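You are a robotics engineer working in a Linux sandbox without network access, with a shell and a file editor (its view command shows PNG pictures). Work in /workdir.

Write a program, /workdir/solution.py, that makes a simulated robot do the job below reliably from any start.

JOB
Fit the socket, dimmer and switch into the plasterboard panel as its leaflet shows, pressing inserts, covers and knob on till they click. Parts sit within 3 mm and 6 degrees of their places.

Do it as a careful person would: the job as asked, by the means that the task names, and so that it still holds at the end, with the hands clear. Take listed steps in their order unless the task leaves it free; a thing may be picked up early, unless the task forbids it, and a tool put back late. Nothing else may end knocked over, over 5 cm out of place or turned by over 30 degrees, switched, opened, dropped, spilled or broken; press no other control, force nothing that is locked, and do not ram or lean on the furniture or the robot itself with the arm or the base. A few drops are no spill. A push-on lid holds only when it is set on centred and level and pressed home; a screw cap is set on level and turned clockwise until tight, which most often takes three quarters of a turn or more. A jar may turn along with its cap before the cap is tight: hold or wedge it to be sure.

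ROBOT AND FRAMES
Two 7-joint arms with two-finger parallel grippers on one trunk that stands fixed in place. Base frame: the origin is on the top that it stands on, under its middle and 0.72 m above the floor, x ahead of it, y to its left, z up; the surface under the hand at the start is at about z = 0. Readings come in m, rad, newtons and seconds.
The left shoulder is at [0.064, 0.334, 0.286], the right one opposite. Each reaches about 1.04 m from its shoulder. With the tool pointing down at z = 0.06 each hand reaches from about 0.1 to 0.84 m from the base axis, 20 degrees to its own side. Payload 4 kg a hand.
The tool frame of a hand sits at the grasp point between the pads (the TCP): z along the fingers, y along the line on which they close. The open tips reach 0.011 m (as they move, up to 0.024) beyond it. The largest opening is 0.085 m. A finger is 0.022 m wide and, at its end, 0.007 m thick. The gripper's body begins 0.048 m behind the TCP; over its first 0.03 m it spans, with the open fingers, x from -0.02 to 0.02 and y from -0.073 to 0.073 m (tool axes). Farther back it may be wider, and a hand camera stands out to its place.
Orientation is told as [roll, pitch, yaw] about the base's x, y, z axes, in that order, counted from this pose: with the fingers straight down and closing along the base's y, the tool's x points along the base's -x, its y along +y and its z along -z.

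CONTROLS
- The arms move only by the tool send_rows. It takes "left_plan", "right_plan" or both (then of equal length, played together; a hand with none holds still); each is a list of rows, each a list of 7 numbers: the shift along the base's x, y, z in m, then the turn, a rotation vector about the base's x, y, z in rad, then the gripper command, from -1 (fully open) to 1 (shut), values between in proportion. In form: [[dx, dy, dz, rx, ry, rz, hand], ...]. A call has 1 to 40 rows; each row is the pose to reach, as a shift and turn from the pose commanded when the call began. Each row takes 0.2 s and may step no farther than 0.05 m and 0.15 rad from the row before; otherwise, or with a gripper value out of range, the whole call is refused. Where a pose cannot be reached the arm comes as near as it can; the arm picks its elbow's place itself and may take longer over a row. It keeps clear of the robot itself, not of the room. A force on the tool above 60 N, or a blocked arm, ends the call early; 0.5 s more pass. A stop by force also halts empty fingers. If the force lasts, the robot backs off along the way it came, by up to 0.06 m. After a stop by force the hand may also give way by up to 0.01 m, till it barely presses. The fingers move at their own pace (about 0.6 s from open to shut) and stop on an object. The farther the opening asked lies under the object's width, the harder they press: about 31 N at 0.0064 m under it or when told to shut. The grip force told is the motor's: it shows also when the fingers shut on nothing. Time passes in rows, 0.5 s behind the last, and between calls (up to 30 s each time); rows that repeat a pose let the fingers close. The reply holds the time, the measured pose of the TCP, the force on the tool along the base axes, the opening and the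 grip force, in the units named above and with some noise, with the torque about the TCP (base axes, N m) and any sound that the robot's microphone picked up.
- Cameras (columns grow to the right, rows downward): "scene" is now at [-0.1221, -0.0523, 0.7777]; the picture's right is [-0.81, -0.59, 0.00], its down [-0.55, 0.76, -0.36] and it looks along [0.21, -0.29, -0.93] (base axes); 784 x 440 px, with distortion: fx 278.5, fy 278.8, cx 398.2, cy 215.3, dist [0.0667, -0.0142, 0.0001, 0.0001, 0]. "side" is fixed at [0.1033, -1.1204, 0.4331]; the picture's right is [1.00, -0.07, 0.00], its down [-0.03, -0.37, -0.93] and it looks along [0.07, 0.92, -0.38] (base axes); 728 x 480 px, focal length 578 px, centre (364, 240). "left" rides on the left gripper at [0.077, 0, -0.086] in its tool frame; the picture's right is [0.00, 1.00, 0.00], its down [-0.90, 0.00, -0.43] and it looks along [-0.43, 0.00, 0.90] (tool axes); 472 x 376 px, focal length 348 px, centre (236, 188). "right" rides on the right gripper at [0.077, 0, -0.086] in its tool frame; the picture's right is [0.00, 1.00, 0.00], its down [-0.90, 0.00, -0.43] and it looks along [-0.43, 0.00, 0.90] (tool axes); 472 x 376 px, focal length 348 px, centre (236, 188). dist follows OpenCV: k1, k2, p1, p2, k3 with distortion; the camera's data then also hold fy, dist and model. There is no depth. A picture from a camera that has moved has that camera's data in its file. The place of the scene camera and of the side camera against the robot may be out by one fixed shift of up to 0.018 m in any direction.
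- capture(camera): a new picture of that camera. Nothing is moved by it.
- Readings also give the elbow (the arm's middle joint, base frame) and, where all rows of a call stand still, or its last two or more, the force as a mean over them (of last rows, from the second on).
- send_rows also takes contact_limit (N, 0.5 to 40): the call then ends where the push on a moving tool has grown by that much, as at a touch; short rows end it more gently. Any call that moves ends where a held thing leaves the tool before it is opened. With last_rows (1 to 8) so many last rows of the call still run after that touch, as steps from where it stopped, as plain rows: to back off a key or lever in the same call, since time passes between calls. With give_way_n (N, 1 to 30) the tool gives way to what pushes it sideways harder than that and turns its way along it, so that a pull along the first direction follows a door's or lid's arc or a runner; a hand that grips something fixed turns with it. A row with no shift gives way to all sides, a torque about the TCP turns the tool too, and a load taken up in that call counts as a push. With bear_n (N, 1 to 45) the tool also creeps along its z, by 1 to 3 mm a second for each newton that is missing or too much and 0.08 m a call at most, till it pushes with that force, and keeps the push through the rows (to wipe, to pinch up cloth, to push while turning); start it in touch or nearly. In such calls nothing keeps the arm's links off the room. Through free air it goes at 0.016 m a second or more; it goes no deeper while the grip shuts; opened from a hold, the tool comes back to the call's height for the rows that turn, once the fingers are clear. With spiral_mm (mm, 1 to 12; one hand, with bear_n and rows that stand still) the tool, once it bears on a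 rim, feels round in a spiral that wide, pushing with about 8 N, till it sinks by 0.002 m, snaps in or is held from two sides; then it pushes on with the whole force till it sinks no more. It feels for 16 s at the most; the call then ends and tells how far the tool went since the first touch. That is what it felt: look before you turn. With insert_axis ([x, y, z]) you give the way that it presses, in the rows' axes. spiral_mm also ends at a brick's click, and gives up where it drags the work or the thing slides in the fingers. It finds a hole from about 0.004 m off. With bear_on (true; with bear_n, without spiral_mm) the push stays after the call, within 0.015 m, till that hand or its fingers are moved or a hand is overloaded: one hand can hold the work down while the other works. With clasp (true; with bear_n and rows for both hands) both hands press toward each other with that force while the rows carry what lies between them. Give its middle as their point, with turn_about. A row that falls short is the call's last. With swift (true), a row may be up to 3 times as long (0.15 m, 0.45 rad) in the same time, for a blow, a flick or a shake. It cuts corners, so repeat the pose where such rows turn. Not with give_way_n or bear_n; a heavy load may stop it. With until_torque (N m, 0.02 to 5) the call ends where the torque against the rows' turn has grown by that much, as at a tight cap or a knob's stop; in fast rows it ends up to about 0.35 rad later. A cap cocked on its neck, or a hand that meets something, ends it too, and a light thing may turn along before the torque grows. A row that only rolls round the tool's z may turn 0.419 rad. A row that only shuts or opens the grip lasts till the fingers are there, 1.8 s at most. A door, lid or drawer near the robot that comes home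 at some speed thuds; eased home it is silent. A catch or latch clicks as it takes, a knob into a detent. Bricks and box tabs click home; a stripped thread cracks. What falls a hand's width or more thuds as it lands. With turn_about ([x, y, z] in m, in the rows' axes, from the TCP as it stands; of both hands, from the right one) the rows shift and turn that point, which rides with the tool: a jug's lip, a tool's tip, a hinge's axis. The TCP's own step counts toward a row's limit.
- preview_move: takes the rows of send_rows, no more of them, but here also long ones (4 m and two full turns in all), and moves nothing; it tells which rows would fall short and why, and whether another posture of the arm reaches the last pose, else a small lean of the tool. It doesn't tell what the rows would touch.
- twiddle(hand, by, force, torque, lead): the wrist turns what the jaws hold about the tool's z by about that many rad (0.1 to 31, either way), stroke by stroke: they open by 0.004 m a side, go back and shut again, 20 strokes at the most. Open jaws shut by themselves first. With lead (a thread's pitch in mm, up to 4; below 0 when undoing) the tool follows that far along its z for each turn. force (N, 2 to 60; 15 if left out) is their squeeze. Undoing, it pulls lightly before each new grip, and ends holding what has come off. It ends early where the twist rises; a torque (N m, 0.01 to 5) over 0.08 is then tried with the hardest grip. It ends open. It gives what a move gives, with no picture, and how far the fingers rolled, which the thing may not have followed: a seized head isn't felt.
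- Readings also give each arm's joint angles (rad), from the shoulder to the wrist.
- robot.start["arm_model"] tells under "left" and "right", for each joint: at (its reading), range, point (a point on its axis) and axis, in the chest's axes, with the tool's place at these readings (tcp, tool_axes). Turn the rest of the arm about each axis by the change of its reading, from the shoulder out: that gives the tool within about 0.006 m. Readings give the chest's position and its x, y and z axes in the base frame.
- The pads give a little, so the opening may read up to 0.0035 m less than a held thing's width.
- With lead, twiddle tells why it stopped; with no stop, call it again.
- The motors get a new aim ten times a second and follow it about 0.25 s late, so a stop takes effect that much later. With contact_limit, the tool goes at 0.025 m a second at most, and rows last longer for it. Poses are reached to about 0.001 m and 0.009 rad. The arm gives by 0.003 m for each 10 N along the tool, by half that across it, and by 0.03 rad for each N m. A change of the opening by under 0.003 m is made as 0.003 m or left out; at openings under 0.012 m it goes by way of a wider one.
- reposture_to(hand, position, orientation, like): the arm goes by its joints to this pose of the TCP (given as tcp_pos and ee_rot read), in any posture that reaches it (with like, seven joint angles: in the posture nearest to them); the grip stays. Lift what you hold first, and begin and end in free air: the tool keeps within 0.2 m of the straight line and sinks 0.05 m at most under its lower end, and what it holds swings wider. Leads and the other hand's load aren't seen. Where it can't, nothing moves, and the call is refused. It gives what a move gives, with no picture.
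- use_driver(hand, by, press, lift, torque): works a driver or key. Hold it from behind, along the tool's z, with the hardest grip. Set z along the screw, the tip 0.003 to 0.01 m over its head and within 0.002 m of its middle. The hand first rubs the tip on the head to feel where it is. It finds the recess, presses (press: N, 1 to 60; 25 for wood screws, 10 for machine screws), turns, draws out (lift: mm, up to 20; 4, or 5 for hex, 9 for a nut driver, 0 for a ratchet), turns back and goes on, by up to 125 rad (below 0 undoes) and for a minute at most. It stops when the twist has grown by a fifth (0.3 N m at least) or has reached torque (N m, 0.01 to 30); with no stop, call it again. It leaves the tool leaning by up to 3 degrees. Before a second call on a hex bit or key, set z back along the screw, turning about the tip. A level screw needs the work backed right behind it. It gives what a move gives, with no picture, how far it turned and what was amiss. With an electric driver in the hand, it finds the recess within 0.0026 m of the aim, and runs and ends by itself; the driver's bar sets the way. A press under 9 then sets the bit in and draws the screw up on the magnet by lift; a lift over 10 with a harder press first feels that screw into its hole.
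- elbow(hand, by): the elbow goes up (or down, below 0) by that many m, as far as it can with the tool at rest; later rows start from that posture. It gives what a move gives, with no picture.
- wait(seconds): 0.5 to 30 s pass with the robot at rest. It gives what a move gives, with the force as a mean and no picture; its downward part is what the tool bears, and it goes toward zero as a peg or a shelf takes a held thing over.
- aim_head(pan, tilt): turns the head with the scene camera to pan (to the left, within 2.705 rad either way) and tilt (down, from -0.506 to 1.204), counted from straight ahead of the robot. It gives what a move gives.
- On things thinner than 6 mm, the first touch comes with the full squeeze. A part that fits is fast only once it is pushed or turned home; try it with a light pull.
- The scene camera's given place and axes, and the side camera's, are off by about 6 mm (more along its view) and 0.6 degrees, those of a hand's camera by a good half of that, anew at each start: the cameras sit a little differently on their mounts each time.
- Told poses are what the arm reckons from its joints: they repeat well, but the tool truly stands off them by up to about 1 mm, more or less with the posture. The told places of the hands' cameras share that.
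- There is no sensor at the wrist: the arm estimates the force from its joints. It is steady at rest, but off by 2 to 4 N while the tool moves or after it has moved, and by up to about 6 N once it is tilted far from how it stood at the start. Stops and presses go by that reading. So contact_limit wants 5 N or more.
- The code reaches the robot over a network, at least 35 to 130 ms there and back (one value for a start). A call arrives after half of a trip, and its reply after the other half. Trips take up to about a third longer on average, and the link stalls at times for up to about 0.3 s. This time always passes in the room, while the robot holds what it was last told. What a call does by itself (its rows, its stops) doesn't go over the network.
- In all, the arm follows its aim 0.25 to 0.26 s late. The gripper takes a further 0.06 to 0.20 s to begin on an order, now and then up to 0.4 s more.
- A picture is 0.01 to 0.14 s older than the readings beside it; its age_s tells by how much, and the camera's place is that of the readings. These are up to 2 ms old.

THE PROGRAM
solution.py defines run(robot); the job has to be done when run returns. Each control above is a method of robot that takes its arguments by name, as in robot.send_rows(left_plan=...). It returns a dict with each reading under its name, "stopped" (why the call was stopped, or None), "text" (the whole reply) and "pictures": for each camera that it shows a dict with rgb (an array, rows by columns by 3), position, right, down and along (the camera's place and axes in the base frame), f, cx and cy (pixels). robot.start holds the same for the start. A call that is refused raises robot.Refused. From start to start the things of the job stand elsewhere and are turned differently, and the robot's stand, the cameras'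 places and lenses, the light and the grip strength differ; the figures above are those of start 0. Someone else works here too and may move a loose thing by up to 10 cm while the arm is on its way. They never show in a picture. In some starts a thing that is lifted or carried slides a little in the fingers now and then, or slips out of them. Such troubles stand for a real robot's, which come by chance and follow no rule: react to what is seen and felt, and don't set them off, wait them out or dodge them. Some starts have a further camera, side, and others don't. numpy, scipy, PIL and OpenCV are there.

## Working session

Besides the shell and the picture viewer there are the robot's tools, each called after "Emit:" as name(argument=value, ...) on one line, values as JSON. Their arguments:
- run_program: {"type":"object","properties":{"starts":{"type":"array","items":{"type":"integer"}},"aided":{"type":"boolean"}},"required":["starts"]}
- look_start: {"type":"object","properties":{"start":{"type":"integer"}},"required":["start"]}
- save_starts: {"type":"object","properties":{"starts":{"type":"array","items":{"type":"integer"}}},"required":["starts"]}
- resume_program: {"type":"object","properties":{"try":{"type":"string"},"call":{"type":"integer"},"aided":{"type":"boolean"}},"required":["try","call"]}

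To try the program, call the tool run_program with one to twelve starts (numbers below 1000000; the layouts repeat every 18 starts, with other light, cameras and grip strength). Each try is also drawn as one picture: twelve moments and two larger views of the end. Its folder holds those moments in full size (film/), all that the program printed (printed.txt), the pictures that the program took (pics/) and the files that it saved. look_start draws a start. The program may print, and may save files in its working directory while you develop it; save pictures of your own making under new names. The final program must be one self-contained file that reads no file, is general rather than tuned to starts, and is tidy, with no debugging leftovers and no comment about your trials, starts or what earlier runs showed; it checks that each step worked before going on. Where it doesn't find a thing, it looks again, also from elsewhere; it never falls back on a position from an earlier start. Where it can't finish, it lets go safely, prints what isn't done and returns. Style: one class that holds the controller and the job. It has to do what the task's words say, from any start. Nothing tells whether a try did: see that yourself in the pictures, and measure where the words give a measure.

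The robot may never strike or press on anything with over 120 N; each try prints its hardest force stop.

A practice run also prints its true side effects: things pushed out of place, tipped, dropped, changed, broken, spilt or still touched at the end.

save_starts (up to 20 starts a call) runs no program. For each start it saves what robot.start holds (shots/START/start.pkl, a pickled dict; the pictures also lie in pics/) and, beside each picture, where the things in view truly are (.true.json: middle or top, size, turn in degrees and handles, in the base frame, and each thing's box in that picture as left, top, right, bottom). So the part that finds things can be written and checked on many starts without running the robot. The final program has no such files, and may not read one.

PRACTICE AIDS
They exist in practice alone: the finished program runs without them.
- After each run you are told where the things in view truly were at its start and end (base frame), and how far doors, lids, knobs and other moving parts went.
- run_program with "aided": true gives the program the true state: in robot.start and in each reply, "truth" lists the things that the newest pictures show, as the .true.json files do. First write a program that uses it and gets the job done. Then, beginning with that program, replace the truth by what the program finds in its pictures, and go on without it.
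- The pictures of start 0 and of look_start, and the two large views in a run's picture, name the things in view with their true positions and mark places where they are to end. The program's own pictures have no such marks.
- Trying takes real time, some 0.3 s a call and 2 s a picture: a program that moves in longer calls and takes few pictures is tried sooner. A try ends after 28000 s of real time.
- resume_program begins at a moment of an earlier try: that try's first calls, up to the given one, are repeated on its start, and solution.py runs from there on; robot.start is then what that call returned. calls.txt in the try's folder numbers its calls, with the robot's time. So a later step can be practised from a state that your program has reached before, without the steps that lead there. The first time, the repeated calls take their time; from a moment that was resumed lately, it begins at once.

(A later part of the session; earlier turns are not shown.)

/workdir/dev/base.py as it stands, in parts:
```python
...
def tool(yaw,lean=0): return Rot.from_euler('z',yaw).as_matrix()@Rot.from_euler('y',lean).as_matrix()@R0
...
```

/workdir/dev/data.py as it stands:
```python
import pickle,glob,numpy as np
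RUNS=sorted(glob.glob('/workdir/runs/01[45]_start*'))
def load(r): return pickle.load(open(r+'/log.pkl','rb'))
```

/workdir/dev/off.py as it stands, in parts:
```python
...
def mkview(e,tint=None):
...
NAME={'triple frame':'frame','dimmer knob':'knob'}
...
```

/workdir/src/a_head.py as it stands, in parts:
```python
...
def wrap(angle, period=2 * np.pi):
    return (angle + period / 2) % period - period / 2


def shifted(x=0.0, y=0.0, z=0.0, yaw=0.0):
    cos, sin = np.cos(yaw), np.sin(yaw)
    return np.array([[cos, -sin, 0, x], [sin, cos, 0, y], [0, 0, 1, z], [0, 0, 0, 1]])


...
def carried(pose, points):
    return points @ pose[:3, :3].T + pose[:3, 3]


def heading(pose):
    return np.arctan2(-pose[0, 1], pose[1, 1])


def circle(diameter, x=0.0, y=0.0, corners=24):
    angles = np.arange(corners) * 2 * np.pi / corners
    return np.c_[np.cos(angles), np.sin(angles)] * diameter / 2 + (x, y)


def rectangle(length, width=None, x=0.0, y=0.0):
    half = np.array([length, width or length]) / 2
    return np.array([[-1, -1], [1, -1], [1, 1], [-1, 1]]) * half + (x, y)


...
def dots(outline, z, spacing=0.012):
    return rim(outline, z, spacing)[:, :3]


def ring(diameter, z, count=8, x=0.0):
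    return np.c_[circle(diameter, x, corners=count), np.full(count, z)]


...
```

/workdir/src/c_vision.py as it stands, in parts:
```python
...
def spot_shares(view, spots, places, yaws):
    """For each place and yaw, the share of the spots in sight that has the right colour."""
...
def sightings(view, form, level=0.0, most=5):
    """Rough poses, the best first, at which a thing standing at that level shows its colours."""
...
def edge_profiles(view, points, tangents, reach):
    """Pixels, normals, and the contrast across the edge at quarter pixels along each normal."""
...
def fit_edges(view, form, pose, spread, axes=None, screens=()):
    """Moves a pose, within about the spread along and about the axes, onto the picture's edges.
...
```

```bash
cd /workdir; cat > src/b_shapes.py <<'EOF'
# The things of the job.  Each has its origin in the middle of its underside and its x along
# the panel.
#   solids   convex prisms (outline, bottom, top)
#   edges    what a fit follows
#   spots    (points, colours, least share of them); the first hold however it is turned
#   period   the turn after which it looks the same, 0 if any turn will do
#   marks    edges that tell its turn where its outline does not
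#   width, turns, shifts, grip   the jaws' gap, where they may sit, and the fingertips' height
#   regrip   a fingertip height that lets it go all the way home in the jaws
#   home     its height on the panel; entry and mouth are the heights above that at which it
#            may first touch and at which it has to be in line
#   floor    the height of what lies under the fingertips there

def shape(solids, edges, spots, period, **handling):
    return SimpleNamespace(**{
        "solids": solids, "edges": np.vstack(edges), "spots": spots, "period": period,
        "height": max(top for _, _, top in solids), "marks": None, "shifts": (0.0,),
        "regrip": None, "clicks": True, **handling})


def insert(boss, top, details, spots, period, extra=(), **handling):
    plate = rectangle(0.070)
    return shape(
        [(circle(0.054), 0, 0.028), (plate, 0.028, 0.0289), (boss, 0.0289, top), *extra],
        [rim(plate, 0.0289), rim(boss, top), rim(boss, 0.0293, 0.006), *details],
        [*spots, (dots(rectangle(0.063), 0.029), GREY, 0.7),
         (dots(rectangle(0.077), 0.029), ANY - GREY, 0.5),
         (dots(rectangle(0.09), 0.015), WOOD, 0.3)],
        period, width=0.044, grip=0.0305, regrip=0.0305, home=0.0297, entry=0.028, mouth=0.028,
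        floor=BOARD_TOP, **handling)


def cover(detail, spots, period, **handling):
    face = rectangle(0.0549)
    return shape(
        [(face, 0, 0.014)], [rim(face, 0.014), rim(face, 0, 0.009), detail],
        [(ring(0.046, 0.014), PALE, 0.8), *spots, (dots(rectangle(0.049), 0.014), PALE, 0.8),
         (dots(rectangle(0.061), 0.014), ANY - PALE, 0.5),
         (dots(rectangle(0.075), 0.007), WOOD, 0.3)],
        period, width=0.055, turns=SQUARE, grip=0.006, regrip=0.0103, home=0.059, mouth=0.009,
        floor=0.068, **handling)


SQUARE = np.arange(4) * np.pi / 2
ROUND = np.arange(16) * np.pi / 8
GANGS = (-PITCH, 0.0, PITCH)
BOARD = rectangle(0.300, 0.140)
LABEL_Y = -0.0562
PIN_HOLES = np.vstack([rim(circle(0.005, x, corners=12), 0.03) for x in (-0.0095, 0.0095)])
KNOCK_OUTS = np.vstack([rim(circle(0.016, *middle, corners=16), 0.004)
                        for middle in rectangle(0.029)])
SWITCH_STRIPE = rim(rectangle(0.0304, 0.0122), 0.0405, 0.002)
ROCKER_STRIPE = rim(rectangle(0.021, 0.0038), 0.0143, 0.0015)

PANEL = shape(
    [(BOARD, 0, BOARD_TOP), (rectangle(0.34, 0.14), 0, 0.012)],
    [rim(BOARD, BOARD_TOP, 0.005), *(rim(circle(0.068, x), BOARD_TOP) for x in GANGS),
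     *(rim(rectangle(0.060, 0.0153, x, LABEL_Y), BOARD_TOP, 0.004) for x in GANGS)],
    [(ring(0.12, BOARD_TOP, 16), GREEN, 0.25),
     (np.vstack([ring(0.056, BOARD_TOP, x=x) for x in GANGS]), ANY - GREEN, 0.7),
     (dots(rectangle(0.284, 0.084, y=0.001), BOARD_TOP, 0.03), GREEN, 0.7),
     (dots(rectangle(0.28, 0.01, y=-LABEL_Y), BOARD_TOP, 0.04), GREEN, 0.7),
     (dots(rectangle(0.19, 0.008, y=LABEL_Y), BOARD_TOP, 0.02), ANY - GREEN, 0.4),
     (dots(rectangle(0.32, 0.16), BOARD_TOP, 0.04), ANY - GREEN, 0.7)], 2 * np.pi)

SHAPES = {
    "wall box": shape(
        [(circle(0.0675), 0, 0.046), (circle(0.0705), 0.046, 0.047)],
        [rim(circle(0.0707, corners=48), 0.047), rim(circle(0.0619, corners=48), 0.047),
         rim(circle(0.068), 0.003, 0.009)],
        [(ring(0.03, 0.047), ORANGE, 0.8), (ring(0.064, 0.047, 16), ORANGE, 0.85),
         (ring(0.061, 0.003, 16), ORANGE, 0.8), (ring(0.1, 0.024, 16), WOOD, 0.3)],
        0, marks=(KNOCK_OUTS, np.arange(30) * np.pi / 60), width=0.067, turns=ROUND, grip=0.035,
        home=0.0103, entry=0.046, mouth=0.046, floor=BOARD_TOP, clicks=False),
    "socket insert": insert(
        circle(0.0443, corners=32), 0.0401, [rim(circle(0.0382, corners=32), 0.0401)],
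        [(np.vstack([ring(0.041, 0.04), ring(0.008, 0.04)]), GREY, 0.75)],
        np.pi, marks=(PIN_HOLES, SQUARE[:2]), turns=ROUND),
    "dimmer insert": insert(
        rectangle(0.0441), 0.0383, [], [(ring(0.032, 0.038), BLUE, 0.7)],
        np.pi / 2, [(circle(0.006, corners=8), 0.038, 0.055)], turns=SQUARE),
    "switch insert": insert(
        rectangle(0.0441), 0.0384, [SWITCH_STRIPE],
        [(ring(0.005, 0.04, 4), ORANGE, 0.7), (dots(rectangle(0.024, 0.005), 0.04), ORANGE, 0.7),
         (dots(rectangle(0.036, 0.026), 0.04), GREY, 0.7)],
        np.pi, marks=(SWITCH_STRIPE, SQUARE[:2]), turns=SQUARE),
    "frame": shape(
        [*((rectangle(0.223, 0.0122, y=y), 0, 0.012) for y in (-0.0344, 0.0344)),
         *((rectangle(0.0122, 0.081, x=x), 0, 0.012) for x in (-0.1054, 0.1054)),
         *((rectangle(0.0144, 0.081, x=x), 0, 0.012) for x in (-PITCH / 2, PITCH / 2))],
        [rim(rectangle(0.223, 0.081), 0.0119, 0.004),
         *(rim(rectangle(0.0566, x=x), 0.0119, 0.004) for x in GANGS)],
        [(ring(0.075, 0.012, 12), PALE, 0.5),
         (np.vstack([ring(0.04, 0.012, x=x) for x in GANGS]), ANY - PALE, 0.6),
         *((dots(rectangle(0.069, x=x), 0.012, 0.015), PALE, 0.72) for x in GANGS),
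         (dots(rectangle(0.232, 0.09), 0.012, 0.03), ANY - PALE, 0.6)],
        np.pi, width=0.081, turns=SQUARE[::2], shifts=(0.0, -0.02, 0.02, -0.036, 0.036), grip=0.003,
        home=BOARD_TOP, entry=0.03, mouth=0.0027, floor=BOARD_TOP, clicks=False),
    "socket cover": cover(
        rim(circle(0.0384, corners=32), 0.0139), [(ring(0.026, 0.014), ANY - PALE, 0.7)],
        np.pi / 2, entry=0.012),
    "dimmer cover": cover(
        rim(circle(0.0088, corners=16), 0.014),
        [(ring(0.017, 0.014, 12), PALE, 0.9), (ring(0.003, 0.014, 4), ANY - PALE - ORANGE, 0.5)],
        np.pi / 2, entry=0.026),
    "switch rocker": cover(
        ROCKER_STRIPE,
        [(dots(rectangle(0.02, 0.014), 0.014, 0.02)[::2], PALE, 0.9),
         (dots(rectangle(0.018, 0.0005), 0.014, 0.005), ORANGE | WOOD | OTHER, 0.6)],
        np.pi, marks=(ROCKER_STRIPE, SQUARE[:2]), entry=0.012),
    "knob": shape(
        [(circle(0.035), 0, 0.015), (circle(0.0333), 0.015, 0.0158)],
        [rim(circle(0.0333, corners=48), 0.0158), rim(circle(0.0351), 0)],
        [(np.vstack([ring(0.012, 0.016), ring(0.028, 0.016)]), GREY, 0.85),
         (ring(0.04, 0.016, 16), ANY - PALE, 0.7), (ring(0.056, 0.008, 16), WOOD, 0.5)],
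        0, width=0.035, turns=ROUND, grip=0.005, regrip=0.005, home=0.0737, entry=0.011,
        mouth=0.011, floor=0.073),
}

STEPS = (("wall box", 0), ("wall box", 1), ("wall box", 2),
         ("socket insert", 0), ("dimmer insert", 1), ("switch insert", 2), ("frame", 1),
         ("socket cover", 0), ("dimmer cover", 1), ("switch rocker", 2), ("knob", 1))


EOF
cat >> src/c_vision.py <<'EOF'
def turned_by_marks(view, form, pose):
    """The pose turned so that the thing's marks lie on edges in the picture."""
    if form.marks is None:
        return pose
    marks, turns = form.marks

    def merit(turned):
        contrast = edge_profiles(view, carried(turned, marks[:, :3]),
                                 marks[:, 3:] @ turned[:3, :3].T, 1)[2].max(axis=1)
        return np.mean(contrast / (contrast + 10))

    return max((pose @ shifted(yaw=turn) for turn in turns), key=merit)


def detections(view, form, level):
    """Fits of all things of one shape that stand upright at that level."""
    fits = []
    for pose in sightings(view, form, level):
        spread = (0.002, 0.002, 0.0003, 0.002, 0.002, 0.06 if form.period else 1e-4)
        fit = fit_edges(view, form, pose, spread)
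        if fit is None or fit.support < 0.72:
            continue
        fit.pose = turned_by_marks(view, form, fit.pose)
        place, yaw = fit.pose[None, :3, 3], np.array([heading(fit.pose)])
        shares = [spot_shares(view, spots, place, yaw)[0] for spots in form.spots]
        if all(share >= spots[2] for share, spots in zip(shares, form.spots)):
            fit.merit = fit.support + np.mean(shares)
            fits.append(fit)
    return fits


EOF
cat > dev/t2.py <<'EOF'
exec(open('/workdir/dev/off.py').read())
from multiprocessing import Pool
cal=pickle.load(open('/tmp/cal.pkl','rb'))
def one(r):
    log,T=load(r); M,P=cal[r]; V=[mkview(e) for e in log if e['tag'] not in('start','scene')]
    seen={}; E=[]; O=[]
    for v in V:
        v.pose=v.told@M; hit=False; tt=min(T,key=lambda t:np.linalg.norm(t['centre'][:2]-v.tool[:2,3]))
        for kind,form in SHAPES.items():
            for f in detections(v,form,P[2,3]):
                t=min(T,key=lambda t:np.linalg.norm(t['centre'][:2]-f.pose[:2,3])); d=(f.pose[:2,3]-t['centre'][:2])*1000
                per=form.period or (np.pi/2 if kind=='wall box' else 1e-6)
                dy=np.degrees(wrap(heading(f.pose)-np.radians(t['yaw']),per))
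                right=NAME.get(t['name'],t['name'])==kind and np.linalg.norm(d)<5
                if right:
                    if v.tag in('ring','cal'): seen[tuple(t['centre'])]=1
                    own=v.tag==t['name'] and t is tt; hit|=own
                    E.append((kind,own,[*d,dy,f.support,f.merit]))
                else: O.append(f'FALSE {r[-7:]} {v.tag}: {kind} on {t["name"]} {d.round()} {f.support:.2f} {f.merit:.2f}')
        if v.tag not in('ring','cal') and not hit and np.linalg.norm(v.tool[:2,3]-tt['centre'][:2])<.005 and v.tag==tt['name']: O.append(f'MISS {r[-7:]} {v.tag}')
    m=[t['name'] for t in T if NAME.get(t['name'],t['name']) in SHAPES and tuple(t['centre']) not in seen]
    if m: O.append(f'{r[-7:]} survey misses {m}')
    return E,O
R=Pool(2).map(one,RUNS); E=sum((r[0] for r in R),[]); print('\n'.join(sum((r[1] for r in R),[])[:30]))
for k in SHAPES:
    for own in(True,False):
        e=np.array([x[2] for x in E if x[0]==k and x[1]==own]); print(k,own,len(e),'sd',e[:,:2].std(0),'yaw med %.1f'%np.median(abs(e[:,2])),'>5:',(abs(e[:,2])>5).sum(),'sup',np.percentile(e[:,3],[0,10,50]))
EOF
OMP_NUM_THREADS=1 python dev/t2.py
```

```text
FALSE start17 cal: dimmer cover on switch rocker [ 0. -0.] 0.84 1.76
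MISS _start8 wall box
MISS start11 wall box
start11 survey misses ['wall box']
MISS start13 wall box
MISS start14 wall box
MISS start34 wall box
MISS _start4 wall box
MISS _start5 wall box
MISS start53 wall box
MISS start53 wall box
MISS start53 wall box
MISS _start7 wall box
wall box True 23 sd [0.57 0.64] yaw med 1.0 >5: 0 sup [0.98 0.99 0.99]
wall box False 90 sd [0.65 0.66] yaw med 1.0 >5: 19 sup [0.93 0.98 1.  ]
socket insert True 12 sd [0.45 0.74] yaw med 0.2 >5: 0 sup [0.88 0.88 0.97]
socket insert False 33 sd [0.62 0.86] yaw med 0.3 >5: 0 sup [0.87 0.94 0.97]
dimmer insert True 12 sd [0.36 0.52] yaw med 0.3 >5: 0 sup [0.99 1.   1.  ]
dimmer insert False 54 sd [0.55 0.66] yaw med 0.2 >5: 0 sup [0.73 0.91 0.99]
switch insert True 12 sd [0.65 0.61] yaw med 0.3 >5: 0 sup [0.92 0.92 0.93]
switch insert False 56 sd [0.65 0.8 ] yaw med 0.2 >5: 0 sup [0.84 0.87 0.93]
frame True 12 sd [0.55 0.58] yaw med 0.3 >5: 0 sup [0.96 0.98 0.99]
frame False 38 sd [0.61 0.65] yaw med 0.3 >5: 0 sup [0.93 0.95 1.  ]
socket cover True 12 sd [0.42 0.47] yaw med 0.2 >5: 0 sup [0.95 0.98 1.  ]
socket cover False 31 sd [0.74 0.77] yaw med 0.2 >5: 0 sup [0.9  0.94 0.98]
dimmer cover True 12 sd [0.4  0.65] yaw med 0.4 >5: 0 sup [0.97 0.98 0.99]
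dimmer cover False 29 sd [0.51 0.76] yaw med 0.3 >5: 0 sup [0.91 0.92 0.98]
switch rocker True 10 sd [0.54 0.42] yaw med 0.3 >5: 0 sup [0.95 0.95 0.96]
switch rocker False 30 sd [0.63 0.65] yaw med 0.3 >5: 0 sup [0.9  0.93 0.98]
knob True 12 sd [0.49 0.66] yaw med 0.0 >5: 0 sup [0.81 0.84 0.91]
knob False 42 sd [0.48 0.8 ] yaw med 0.0 >5: 0 sup [0.83 0.86 0.92]
```

```bash
cd /workdir && ls -la . src dev && cat src/a_head.py src/b_shapes.py
```

```text
.:
total 48
drwxr-xr-x  8 agent agent 4096 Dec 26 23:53 .
drwxr-xr-x 22 root  root  4096 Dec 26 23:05 ..
drwxr-xr-x  2 agent agent 4096 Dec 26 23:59 dev
drwxr-xr-x  2 agent agent 4096 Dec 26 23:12 pics
drwxr-xr-x 25 agent agent 4096 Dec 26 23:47 runs
drwxr-xr-x 40 agent agent 4096 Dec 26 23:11 shots
-rw-r--r--  1 agent agent 5930 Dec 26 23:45 solution.py
drwxr-xr-x  2 agent agent 4096 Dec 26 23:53 src
drwxr-xr-x  3 agent agent 4096 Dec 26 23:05 start0
-rw-r--r--  1 agent agent 1046 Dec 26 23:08 tab.py
-rw-r--r--  1 agent agent  684 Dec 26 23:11 tab2.py

dev:
total 76
drwxr-xr-x 2 agent agent 4096 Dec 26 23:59 .
drwxr-xr-x 8 agent agent 4096 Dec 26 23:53 ..
-rw-r--r-- 1 agent agent 2116 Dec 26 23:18 ba.py
-rw-r--r-- 1 agent agent 3942 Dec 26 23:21 ba2.py
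-rw-r--r-- 1 agent agent 2398 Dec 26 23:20 base.py
-rw-r--r-- 1 agent agent 1984 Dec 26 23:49 col.py
-rw-r--r-- 1 agent agent 1087 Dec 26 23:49 col2.py
-rw-r--r-- 1 agent agent 5930 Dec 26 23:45 collect.py
-rw-r--r-- 1 agent agent  142 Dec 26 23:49 data.py
-rw-r--r-- 1 agent agent  402 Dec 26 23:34 exp.py
-rw-r--r-- 1 agent agent   71 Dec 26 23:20 last.sh
-rw-r--r-- 1 agent agent  640 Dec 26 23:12 mont.py
-rw-r--r-- 1 agent agent 3459 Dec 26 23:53 off.py
-rw-r--r-- 1 agent agent  645 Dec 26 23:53 t1.py
-rw-r--r-- 1 agent agent 1857 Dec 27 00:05 t2.py
-rw-r--r-- 1 agent agent  870 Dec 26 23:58 t3.py
-rw-r--r-- 1 agent agent 2486 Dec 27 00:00 t4.py
-rw-r--r-- 1 agent agent 3339 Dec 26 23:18 vis.py

src:
total 32
drwxr-xr-x 2 agent agent 4096 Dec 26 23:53 .
drwxr-xr-x 8 agent agent 4096 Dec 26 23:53 ..
-rw-r--r-- 1 agent agent 3745 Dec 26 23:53 a_head.py
-rw-r--r-- 1 agent agent 6916 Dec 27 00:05 b_shapes.py
-rw-r--r-- 1 agent agent 9280 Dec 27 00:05 c_vision.py
"""Fits a socket, a dimmer and a switch into a plasterboard panel.

The order is the leaflet's: wall boxes, inserts, frame, covers, knob.  Things are
found by their colours and then measured by fitting their edges in the pictures.
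Lengths are in metres, and poses are 4 x 4 matrices in the base frame.
"""
import itertools
from types import SimpleNamespace

import cv2
import numpy as np
from scipy.optimize import least_squares
from scipy.spatial.transform import Rotation

HANDS = ("left", "right")
WOOD, PALE, DARK, GREEN, ORANGE, BLUE, OTHER = 1, 2, 4, 8, 16, 32, 64
GREY = PALE | DARK
ANY = 127

BOARD_TOP = 0.056
PITCH = 0.071
FULL_OPENING = 0.085


# Geometry

def wrap(angle, period=2 * np.pi):
    return (angle + period / 2) % period - period / 2


def shifted(x=0.0, y=0.0, z=0.0, yaw=0.0):
    cos, sin = np.cos(yaw), np.sin(yaw)
    return np.array([[cos, -sin, 0, x], [sin, cos, 0, y], [0, 0, 1, z], [0, 0, 0, 1]])


def nudge(step):
    """The pose made of a shift (first three numbers) and a rotation vector."""
    pose = shifted(*step[:3])
    pose[:3, :3] = Rotation.from_rotvec(step[3:]).as_matrix()
    return pose


def carried(pose, points):
    return points @ pose[:3, :3].T + pose[:3, 3]


def heading(pose):
    return np.arctan2(-pose[0, 1], pose[1, 1])


def circle(diameter, x=0.0, y=0.0, corners=24):
    angles = np.arange(corners) * 2 * np.pi / corners
    return np.c_[np.cos(angles), np.sin(angles)] * diameter / 2 + (x, y)


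def rectangle(length, width=None, x=0.0, y=0.0):
    half = np.array([length, width or length]) / 2
    return np.array([[-1, -1], [1, -1], [1, 1], [-1, 1]]) * half + (x, y)


def rim(outline, z, spacing=0.003):
    """Points along an outline at a height, each followed by its tangent."""
    rows = []
    for start, end in zip(outline, np.roll(outline, -1, axis=0)):
        length = np.linalg.norm(end - start)
        count = max(1, round(length / spacing))
        for share in (np.arange(count) + 0.5) / count:
            rows.append([*(start + share * (end - start)), z, *((end - start) / length), 0])
    return np.array(rows)


def dots(outline, z, spacing=0.012):
    return rim(outline, z, spacing)[:, :3]


def ring(diameter, z, count=8, x=0.0):
    return np.c_[circle(diameter, x, corners=count), np.full(count, z)]


def corners(solid):
    outline, bottom, top = solid
    return np.array([[*corner, z] for corner in outline for z in (bottom, top)])


def hidden(points, eye, pose, solid):
    """Which of the points a convex prism hides from the eye."""
    outline, bottom, top = solid
    sides = np.roll(outline, -1, axis=0) - outline
    normals = np.c_[sides[:, 1], -sides[:, 0]] / np.linalg.norm(sides, axis=1, keepdims=True)
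    limits = np.r_[(normals * outline).sum(axis=1), top, -bottom] - 0.0004
    normals = np.r_[np.c_[normals, np.zeros(len(normals))], [[0, 0, 1], [0, 0, -1]]]
    back = np.linalg.inv(pose)
    start = carried(back, points) @ normals.T - limits
    rate = carried(back, eye) @ normals.T - limits - start
    crossing = -start / np.where(np.abs(rate) < 1e-9, 1e-9, rate)
    enters = np.where(rate < 0, crossing, 0).max(axis=1)
    return enters < np.where(rate < 0, 1, crossing).min(axis=1)


def fingertip(opening):
    """How far the fingertips reach beyond the TCP."""
    return np.sqrt(0.0571 ** 2 - (opening / 2 - 0.0049) ** 2) - 0.0325


def finger_solids(opening):
    """The pads and knuckles, in the tool frame."""
    tip = fingertip(opening)
    pieces = ((0.022, 0.008, 0.0, 0.019), (0.022, 0.014, 0.019, 0.038),
              (0.038, 0.033, 0.038, 0.07))
    return [(rectangle(wide, thick, y=side * (opening + thick) / 2), tip - far, tip - near)
            for wide, thick, near, far in pieces for side in (-1, 1)]


# The things of the job.  Each has its origin in the middle of its underside and its x along
# the panel.
#   solids   convex prisms (outline, bottom, top)
#   edges    what a fit follows
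#   spots    (points, colours, least share of them); the first hold however it is turned
#   period   the turn after which it looks the same, 0 if any turn will do
#   marks    edges that tell its turn where its outline does not
#   width, turns, shifts, grip   the jaws' gap, where they may sit, and the fingertips' height
#   regrip   a fingertip height that lets it go all the way home in the jaws
#   home     its height on the panel; entry and mouth are the heights above that at which it
#            may first touch and at which it has to be in line
#   floor    the height of what lies under the fingertips there

def shape(solids, edges, spots, period, **handling):
    return SimpleNamespace(**{
        "solids": solids, "edges": np.vstack(edges), "spots": spots, "period": period,
        "height": max(top for _, _, top in solids), "marks": None, "shifts": (0.0,),
        "regrip": None, "clicks": True, **handling})


def insert(boss, top, details, spots, period, extra=(), **handling):
    plate = rectangle(0.070)
    return shape(
        [(circle(0.054), 0, 0.028), (plate, 0.028, 0.0289), (boss, 0.0289, top), *extra],
        [rim(plate, 0.0289), rim(boss, top), rim(boss, 0.0293, 0.006), *details],
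        [*spots, (dots(rectangle(0.063), 0.029), GREY, 0.7),
         (dots(rectangle(0.077), 0.029), ANY - GREY, 0.5),
         (dots(rectangle(0.09), 0.015), WOOD, 0.3)],
        period, width=0.044, grip=0.0305, regrip=0.0305, home=0.0297, entry=0.028, mouth=0.028,
        floor=BOARD_TOP, **handling)


def cover(detail, spots, period, **handling):
    face = rectangle(0.0549)
    return shape(
        [(face, 0, 0.014)], [rim(face, 0.014), rim(face, 0, 0.009), detail],
        [(ring(0.046, 0.014), PALE, 0.8), *spots, (dots(rectangle(0.049), 0.014), PALE, 0.8),
         (dots(rectangle(0.061), 0.014), ANY - PALE, 0.5),
         (dots(rectangle(0.075), 0.007), WOOD, 0.3)],
        period, width=0.055, turns=SQUARE, grip=0.006, regrip=0.0103, home=0.059, mouth=0.009,
        floor=0.068, **handling)


SQUARE = np.arange(4) * np.pi / 2
ROUND = np.arange(16) * np.pi / 8
GANGS = (-PITCH, 0.0, PITCH)
BOARD = rectangle(0.300, 0.140)
LABEL_Y = -0.0562
PIN_HOLES = np.vstack([rim(circle(0.005, x, corners=12), 0.03) for x in (-0.0095, 0.0095)])
KNOCK_OUTS = np.vstack([rim(circle(0.016, *middle, corners=16), 0.004)
                        for middle in rectangle(0.029)])
SWITCH_STRIPE = rim(rectangle(0.0304, 0.0122), 0.0405, 0.002)
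ROCKER_STRIPE = rim(rectangle(0.021, 0.0038), 0.0143, 0.0015)

PANEL = shape(
    [(BOARD, 0, BOARD_TOP), (rectangle(0.34, 0.14), 0, 0.012)],
    [rim(BOARD, BOARD_TOP, 0.005), *(rim(circle(0.068, x), BOARD_TOP) for x in GANGS),
     *(rim(rectangle(0.060, 0.0153, x, LABEL_Y), BOARD_TOP, 0.004) for x in GANGS)],
    [(ring(0.12, BOARD_TOP, 16), GREEN, 0.25),
     (np.vstack([ring(0.056, BOARD_TOP, x=x) for x in GANGS]), ANY - GREEN, 0.7),
     (dots(rectangle(0.284, 0.084, y=0.001), BOARD_TOP, 0.03), GREEN, 0.7),
     (dots(rectangle(0.28, 0.01, y=-LABEL_Y), BOARD_TOP, 0.04), GREEN, 0.7),
     (dots(rectangle(0.19, 0.008, y=LABEL_Y), BOARD_TOP, 0.02), ANY - GREEN, 0.4),
     (dots(rectangle(0.32, 0.16), BOARD_TOP, 0.04), ANY - GREEN, 0.7)], 2 * np.pi)

SHAPES = {
    "wall box": shape(
        [(circle(0.0675), 0, 0.046), (circle(0.0705), 0.046, 0.047)],
        [rim(circle(0.0707, corners=48), 0.047), rim(circle(0.0619, corners=48), 0.047),
         rim(circle(0.068), 0.003, 0.009)],
        [(ring(0.03, 0.047), ORANGE, 0.8), (ring(0.064, 0.047, 16), ORANGE, 0.85),
         (ring(0.061, 0.003, 16), ORANGE, 0.8), (ring(0.1, 0.024, 16), WOOD, 0.3)],
        0, marks=(KNOCK_OUTS, np.arange(30) * np.pi / 60), width=0.067, turns=ROUND, grip=0.035,
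        home=0.0103, entry=0.046, mouth=0.046, floor=BOARD_TOP, clicks=False),
    "socket insert": insert(
        circle(0.0443, corners=32), 0.0401, [rim(circle(0.0382, corners=32), 0.0401)],
        [(np.vstack([ring(0.041, 0.04), ring(0.008, 0.04)]), GREY, 0.75)],
        np.pi, marks=(PIN_HOLES, SQUARE[:2]), turns=ROUND),
    "dimmer insert": insert(
        rectangle(0.0441), 0.0383, [], [(ring(0.032, 0.038), BLUE, 0.7)],
        np.pi / 2, [(circle(0.006, corners=8), 0.038, 0.055)], turns=SQUARE),
    "switch insert": insert(
        rectangle(0.0441), 0.0384, [SWITCH_STRIPE],
        [(ring(0.005, 0.04, 4), ORANGE, 0.7), (dots(rectangle(0.024, 0.005), 0.04), ORANGE, 0.7),
         (dots(rectangle(0.036, 0.026), 0.04), GREY, 0.7)],
        np.pi, marks=(SWITCH_STRIPE, SQUARE[:2]), turns=SQUARE),
    "frame": shape(
        [*((rectangle(0.223, 0.0122, y=y), 0, 0.012) for y in (-0.0344, 0.0344)),
         *((rectangle(0.0122, 0.081, x=x), 0, 0.012) for x in (-0.1054, 0.1054)),
         *((rectangle(0.0144, 0.081, x=x), 0, 0.012) for x in (-PITCH / 2, PITCH / 2))],
        [rim(rectangle(0.223, 0.081), 0.0119, 0.004),
         *(rim(rectangle(0.0566, x=x), 0.0119, 0.004) for x in GANGS)],
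        [(ring(0.075, 0.012, 12), PALE, 0.5),
         (np.vstack([ring(0.04, 0.012, x=x) for x in GANGS]), ANY - PALE, 0.6),
         *((dots(rectangle(0.069, x=x), 0.012, 0.015), PALE, 0.72) for x in GANGS),
         (dots(rectangle(0.232, 0.09), 0.012, 0.03), ANY - PALE, 0.6)],
        np.pi, width=0.081, turns=SQUARE[::2], shifts=(0.0, -0.02, 0.02, -0.036, 0.036), grip=0.003,
        home=BOARD_TOP, entry=0.03, mouth=0.0027, floor=BOARD_TOP, clicks=False),
    "socket cover": cover(
        rim(circle(0.0384, corners=32), 0.0139), [(ring(0.026, 0.014), ANY - PALE, 0.7)],
        np.pi / 2, entry=0.012),
    "dimmer cover": cover(
        rim(circle(0.0088, corners=16), 0.014),
        [(ring(0.017, 0.014, 12), PALE, 0.9), (ring(0.003, 0.014, 4), ANY - PALE - ORANGE, 0.5)],
        np.pi / 2, entry=0.026),
    "switch rocker": cover(
        ROCKER_STRIPE,
        [(dots(rectangle(0.02, 0.014), 0.014, 0.02)[::2], PALE, 0.9),
         (dots(rectangle(0.018, 0.0005), 0.014, 0.005), ORANGE | WOOD | OTHER, 0.6)],
        np.pi, marks=(ROCKER_STRIPE, SQUARE[:2]), entry=0.012),
    "knob": shape(
        [(circle(0.035), 0, 0.015), (circle(0.0333), 0.015, 0.0158)],
        [rim(circle(0.0333, corners=48), 0.0158), rim(circle(0.0351), 0)],
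        [(np.vstack([ring(0.012, 0.016), ring(0.028, 0.016)]), GREY, 0.85),
         (ring(0.04, 0.016, 16), ANY - PALE, 0.7), (ring(0.056, 0.008, 16), WOOD, 0.5)],
        0, width=0.035, turns=ROUND, grip=0.005, regrip=0.005, home=0.0737, entry=0.011,
        mouth=0.011, floor=0.073),
}

STEPS = (("wall box", 0), ("wall box", 1), ("wall box", 2),
         ("socket insert", 0), ("dimmer insert", 1), ("switch insert", 2), ("frame", 1),
         ("socket cover", 0), ("dimmer cover", 1), ("switch rocker", 2), ("knob", 1))
```

```bash
cd /workdir && cat src/c_vision.py dev/off.py
```

```text
# Pictures

def project(view, points, pose=None):
    pose = view.pose if pose is None else pose
    local = (points - pose[:3, 3]) @ pose[:3, :3]
    return local[..., :2] / np.maximum(local[..., 2:], 1e-3) * view.focal + view.centre


def colours_at(view, points):
    """The colour class of each point's pixel: 0 outside the picture or behind the fingers."""
    pixels = np.rint(project(view, points)).astype(int)
    rows, columns = view.colours.shape
    return view.colours[pixels[..., 1].clip(0, rows - 1), pixels[..., 0].clip(0, columns - 1)]


def chroma(rgb):
    """Log ratios red to green and green to blue, and the log of the brightness."""
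    logs = np.log(cv2.GaussianBlur(rgb.astype(np.float32), (0, 0), 0.7) + 4)
    return np.dstack([logs[..., 0] - logs[..., 1], logs[..., 1] - logs[..., 2], logs.mean(axis=2)])


def bench_tint(tints):
    """The bench's own chroma in a picture, by which the camera's colour cast is removed."""
    samples = tints.reshape(-1, 3)[::7]
    tint = np.array([0.16, 0.29, 5.0])
    for radius in (0.12, 0.08, 0.05, 0.05):
        near = np.linalg.norm(samples[:, :2] - tint[:2], axis=1) < radius
        if near.mean() < 0.03:
            break
        tint = np.median(samples[near], axis=0)
    return tint


def classify(tints):
    """Colour classes from chroma that is counted from the bench's."""
    red, yellow, light = np.moveaxis(tints, 2, 0)
    pallor = -(0.15 * red + 0.25 * yellow) / 0.085
    green = 0.6 * yellow - red
    return np.select(
        [(red > 0.2) & (light > -2.3), pallor > 1.6, (pallor > 0.5) & (green > 0.042),
         (pallor > 0.52) & (light > -0.55), pallor > 0.52, (pallor > -0.9) & (abs(green) < 0.08)],
        [ORANGE, BLUE, GREEN, PALE, DARK, WOOD], OTHER).astype(np.uint8)


def spot_shares(view, spots, places, yaws):
    """For each place and yaw, the share of the spots in sight that has the right colour."""
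    points, wanted, _ = spots
    turned = (points[:, 0] + 1j * points[:, 1]) * np.exp(1j * yaws)[:, None]
    heights = np.broadcast_to(points[:, 2], turned.shape)
    found = colours_at(view, places[:, None] + np.stack([turned.real, turned.imag, heights], -1))
    in_sight = np.maximum((found > 0).sum(axis=1), 0.7 * len(points))
    return (found & wanted > 0).sum(axis=1) / in_sight


def sightings(view, form, level=0.0, most=5):
    """Rough poses, the best first, at which a thing standing at that level shows its colours."""
    eye = view.pose[:3, 3]
    size = np.ptp(form.edges[:, 1])
    stride = max(2, round(size / 30 * view.focal[0] / eye[2]))
    rows, columns = np.nonzero(view.colours[::stride, ::stride])
    rays = np.c_[(np.c_[columns, rows] * stride - view.centre) / view.focal, np.ones(len(rows))]
    rays = rays @ view.pose[:3, :3].T
    rays = rays[rays[:, 2] < -0.6 * np.linalg.norm(rays, axis=1)]
    places = eye + rays * ((level + form.height - eye[2]) / rays[:, 2:])
    places[:, 2] = level
    yaws, scores = np.zeros(len(places)), np.zeros(len(places))
    for number, spots in enumerate(form.spots):
        if number == 1 and form.period:
            turns = np.arange(0, form.period - 0.01, np.pi / 30)
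            yaws = np.tile(turns, len(places))
            places, scores = places.repeat(len(turns), axis=0), scores.repeat(len(turns))
        batches = np.array_split(np.arange(len(places)), len(places) // 20000 + 1)
        shares = np.concatenate([spot_shares(view, spots, places[i], yaws[i]) for i in batches])
        good = shares >= spots[2]
        places, yaws, scores = places[good], yaws[good], (scores + shares)[good]
    poses = []
    while len(places) and len(poses) < most:
        best = scores.argmax()
        apart = np.linalg.norm(places - places[best], axis=1)
        turn = wrap(yaws - yaws[best], form.period or 1)
        alike = (apart < size / 4) & (abs(turn) < 0.4) & (scores > scores[best] - 0.05)
        poses.append(shifted(*places[alike].mean(axis=0), yaws[best] + turn[alike].mean()))
        places, yaws, scores = (values[apart > size / 2] for values in (places, yaws, scores))
    return poses


def edge_profiles(view, points, tangents, reach):
    """Pixels, normals, and the contrast across the edge at quarter pixels along each normal."""
    pixels = project(view, points)
    along = project(view, points + 1e-4 * tangents) - pixels
    along /= np.linalg.norm(along, axis=1, keepdims=True) + 1e-12
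    normals = along[:, ::-1] * (1, -1)
    steps = np.arange(-4 * reach - 3, 4 * reach + 4) / 4
    lines = pixels[:, None] + steps[:, None] * normals[:, None]
    values = sum(cv2.remap(view.image, (lines + side * along[:, None]).astype(np.float32), None,
                           cv2.INTER_CUBIC, borderMode=cv2.BORDER_REPLICATE) for side in (-1, 0, 1))
    return pixels, normals, np.linalg.norm(values[:, 6:] - values[:, :-6], axis=2) / 3


def fit_edges(view, form, pose, spread, axes=None, screens=()):
    """Moves a pose, within about the spread along and about the axes, onto the picture's edges.

    screens are (pose, solid) that may hide edges.  Returns the pose, the share of the edges in
    sight that were found, and those edges with their pixels; None if too few are in sight.
    """
    axes = pose if axes is None else axes
    local = np.linalg.inv(axes) @ pose
    spread = np.array(spread)
    random = np.random.default_rng(0)
    step = np.zeros(6)

    def pose_at(units):
        return axes @ nudge(units * spread) @ local

    for stage in range(4):
        pose = pose_at(step)
        points = carried(pose, form.edges[:, :3])
        shown = colours_at(view, points) > 0
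        for screen in [*((pose, solid) for solid in form.solids), *screens]:
            shown &= ~hidden(points, view.pose[:3, 3], *screen)
        if shown.sum() < 20:
            return None
        edges, points = form.edges[shown], points[shown]
        pixels = project(view, points)
        motion = np.stack([project(view, carried(pose_at(step + 0.01 * unit), edges[:, :3]))
                           - pixels for unit in np.eye(6)], axis=2) / 0.01
        reach = 2 if stage else int(min(2.5 * np.linalg.norm(motion, axis=(1, 2)).max(), 60)) + 2
        _, normals, contrast = edge_profiles(view, points, edges[:, 3:] @ pose[:3, :3].T, reach)
        slopes = np.einsum("ni,nij->nj", normals, motion)
        index = np.arange(len(points))
        if stage == 0:
            for width in (1.0, 0.5, 0.25, 0.12, 0.06):
                blur = max(width * reach / 5, 0.5)
                merit = cv2.GaussianBlur(contrast / (contrast + 12), (0, 1), blur)
                tries = np.vstack([step, step + width * random.normal(size=(1200, 6))])
                cells = np.rint(4 * (tries @ slopes.T + reach)).astype(int).clip(0, 8 * reach)
                step = tries[np.argmax(merit[index, cells].mean(1) - 0.004 * (tries ** 2).sum(1))]
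            continue
        before, middle, after = contrast[:, :-2], contrast[:, 1:-1], contrast[:, 2:]
        offsets = np.arange(1 - 4 * reach, 4 * reach) / 4
        peaks = np.where((middle > before) & (middle >= after), np.minimum(middle, 30), 0)
        best = (peaks * np.exp(-(offsets / 1.5) ** 2)).argmax(axis=1)
        before, middle, after = (values[index, best] for values in (before, middle, after))
        misses = offsets[best] + (before - after) / np.minimum(before - 2 * middle + after, -1e-6) / 8
        trust = np.clip((peaks[index, best] - 4) / 12, 0, 1)
        change = np.zeros(6)
        for _ in range(5):
            weights = trust / (1 + ((misses - slopes @ change) / 0.4) ** 2)
            weighted = slopes.T * weights
            change = np.linalg.solve(weighted @ slopes + np.eye(6), weighted @ misses - step)
        step = step + change
    found = (trust > 0.1) & (abs(misses - slopes @ change) < 0.9)
    return SimpleNamespace(pose=pose_at(step), support=found.mean(), points=edges[found, :3],
                           pixels=(pixels + misses[:, None] * normals)[found],
                           normals=normals[found])


def turned_by_marks(view, form, pose):
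    """The pose turned so that the thing's marks lie on edges in the picture."""
    if form.marks is None:
        return pose
    marks, turns = form.marks

    def merit(turned):
        contrast = edge_profiles(view, carried(turned, marks[:, :3]),
                                 marks[:, 3:] @ turned[:3, :3].T, 1)[2].max(axis=1)
        return np.mean(contrast / (contrast + 10))

    return max((pose @ shifted(yaw=turn) for turn in turns), key=merit)


def detections(view, form, level):
    """Fits of all things of one shape that stand upright at that level."""
    fits = []
    for pose in sightings(view, form, level):
        spread = (0.002, 0.002, 0.0003, 0.002, 0.002, 0.06 if form.period else 1e-4)
        fit = fit_edges(view, form, pose, spread)
        if fit is None or fit.support < 0.72:
            continue
        fit.pose = turned_by_marks(view, form, fit.pose)
        place, yaw = fit.pose[None, :3, 3], np.array([heading(fit.pose)])
        shares = [spot_shares(view, spots, place, yaw)[0] for spots in form.spots]
        if all(share >= spots[2] for share, spots in zip(shares, form.spots)):
            fit.merit = fit.support + np.mean(shares)
            fits.append(fit)
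    return fits


import sys; sys.path.insert(0,'/workdir/dev')
from data import *
import time
from PIL import Image
exec(''.join(open(f'/workdir/src/{n}.py').read() for n in('a_head','b_shapes','c_vision')))
np.set_printoptions(precision=2,suppress=True,linewidth=200)
def mkview(e,tint=None):
    p=e['pic']; rgb=p['rgb']; focal=np.array([p['f'],p.get('fy',p['f'])]); centre=np.array([p['cx'],p['cy']])-.5
    if 'dist' in p: rgb=cv2.undistort(rgb,np.array([[focal[0],0,centre[0]],[0,focal[1],centre[1]],[0,0,1]]),np.array(p['dist'],float))
    told=np.eye(4); told[:3]=np.array([p['right'],p['down'],p['along'],p['position']]).T
    t=chroma(rgb); col=classify(t-bench_tint(t))
    I=cv2.GaussianBlur(rgb.astype(np.float32),(0,0),0.6)@np.float32([[1/3,0.8,-.6],[1/3,0,1.2],[1/3,-.8,-.6]])
    v=SimpleNamespace(told=told,pose=told,focal=focal,centre=centre,colours=col,image=I,rgb=rgb,tag=e['tag'],cam=e['cam'])
    if e['pose'] is not None:
        T=np.eye(4); T[:3,:3]=e['pose'][1]; T[:3,3]=e['pose'][0]; v.tool=T
        m=np.zeros_like(col)
        for s in finger_solids(e['w']): cv2.fillConvexPoly(m,cv2.convexHull(np.int32(project(v,carried(T,corners(s))))),1)
        col[cv2.dilate(m,np.ones((21,21)))>0]=0
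    col[[0,1,-2,-1]]=0; col[:,[0,1,-2,-1]]=0
    return v
PAL=np.zeros((128,3),np.uint8)
for k,c in{WOOD:(190,160,110),PALE:(255,255,255),DARK:(70,70,70),GREEN:(0,200,0),ORANGE:(255,90,0),BLUE:(0,0,255),OTHER:(255,0,255)}.items(): PAL[k]=c
def show(v,fits,sc=2,lab=False):
    im=cv2.resize(PAL[v.colours] if lab else v.rgb,None,fx=sc,fy=sc,interpolation=cv2.INTER_NEAREST if lab else cv2.INTER_CUBIC)
    for pts,col in fits:
        for u in project(v,pts):
            if np.all(np.abs(u)<2000): cv2.circle(im,tuple(np.round(((u+.5)*sc-.5)*16).astype(int).tolist()),14,col,-1,cv2.LINE_AA,4)
    return im
def grid(ims,cols,f='/tmp/m.png'):
    h=max(i.shape[0] for i in ims); w=max(i.shape[1] for i in ims); M=np.zeros((h*((len(ims)+cols-1)//cols),w*cols,3),np.uint8)
    for k,i in enumerate(ims): M[k//cols*h:k//cols*h+i.shape[0],k%cols*w:k%cols*w+i.shape[1]]=i
    Image.fromarray(M).save(f)
def calibrate(views,panel):
    fits=[]
    for v in views:
        f=fit_edges(v,PANEL,panel,[.008,.008,.005,.01,.01,.025])
        if f and f.support>0.5 and len(f.points)>80: fits.append((v,f))
    def res(x):
        P=panel@nudge([x[6],x[7],x[8],0,0,x[9]]); M=nudge(x[:6])
        return np.concatenate([((project(v,carried(P,f.points),v.told@M)-f.pixels)*f.normals).sum(1) for v,f in fits]+[x/np.array([.005]*3+[.008]*3+[.05,.05,.0005,.2])])
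    r=least_squares(res,np.zeros(10),x_scale=0.01)
    x=r.x
    return nudge(x[:6]),panel@nudge([x[6],x[7],x[8],0,0,x[9]]),x,np.median(abs(r.fun)),[round(f.support,2) for v,f in fits]

NAME={'triple frame':'frame','dimmer knob':'knob'}
def detect(v,kind,level=0.0):
    form=SHAPES[kind]; out=[]
    for pose in sightings(v,form,level):
        best=None
        for turn in((0,np.pi/2) if form.period and kind!='frame' else(0,)):
            f=fit_edges(v,form,pose@shifted(yaw=turn),[.002,.002,.0003,.002,.002,.06 if form.period else 1e-4])
            if f is None: continue
            sh=np.array([spot_shares(v,s,f.pose[None,:3,3],np.array([heading(f.pose)]))[0] for s in form.spots])
            f.shares=sh; f.ok=all(sh>=[s[2] for s in form.spots]); f.merit=sh.mean()+f.support
            if best is None or (f.ok,f.merit)>(best.ok,best.merit): best=f
        if best: out.append(best)
    return out
```

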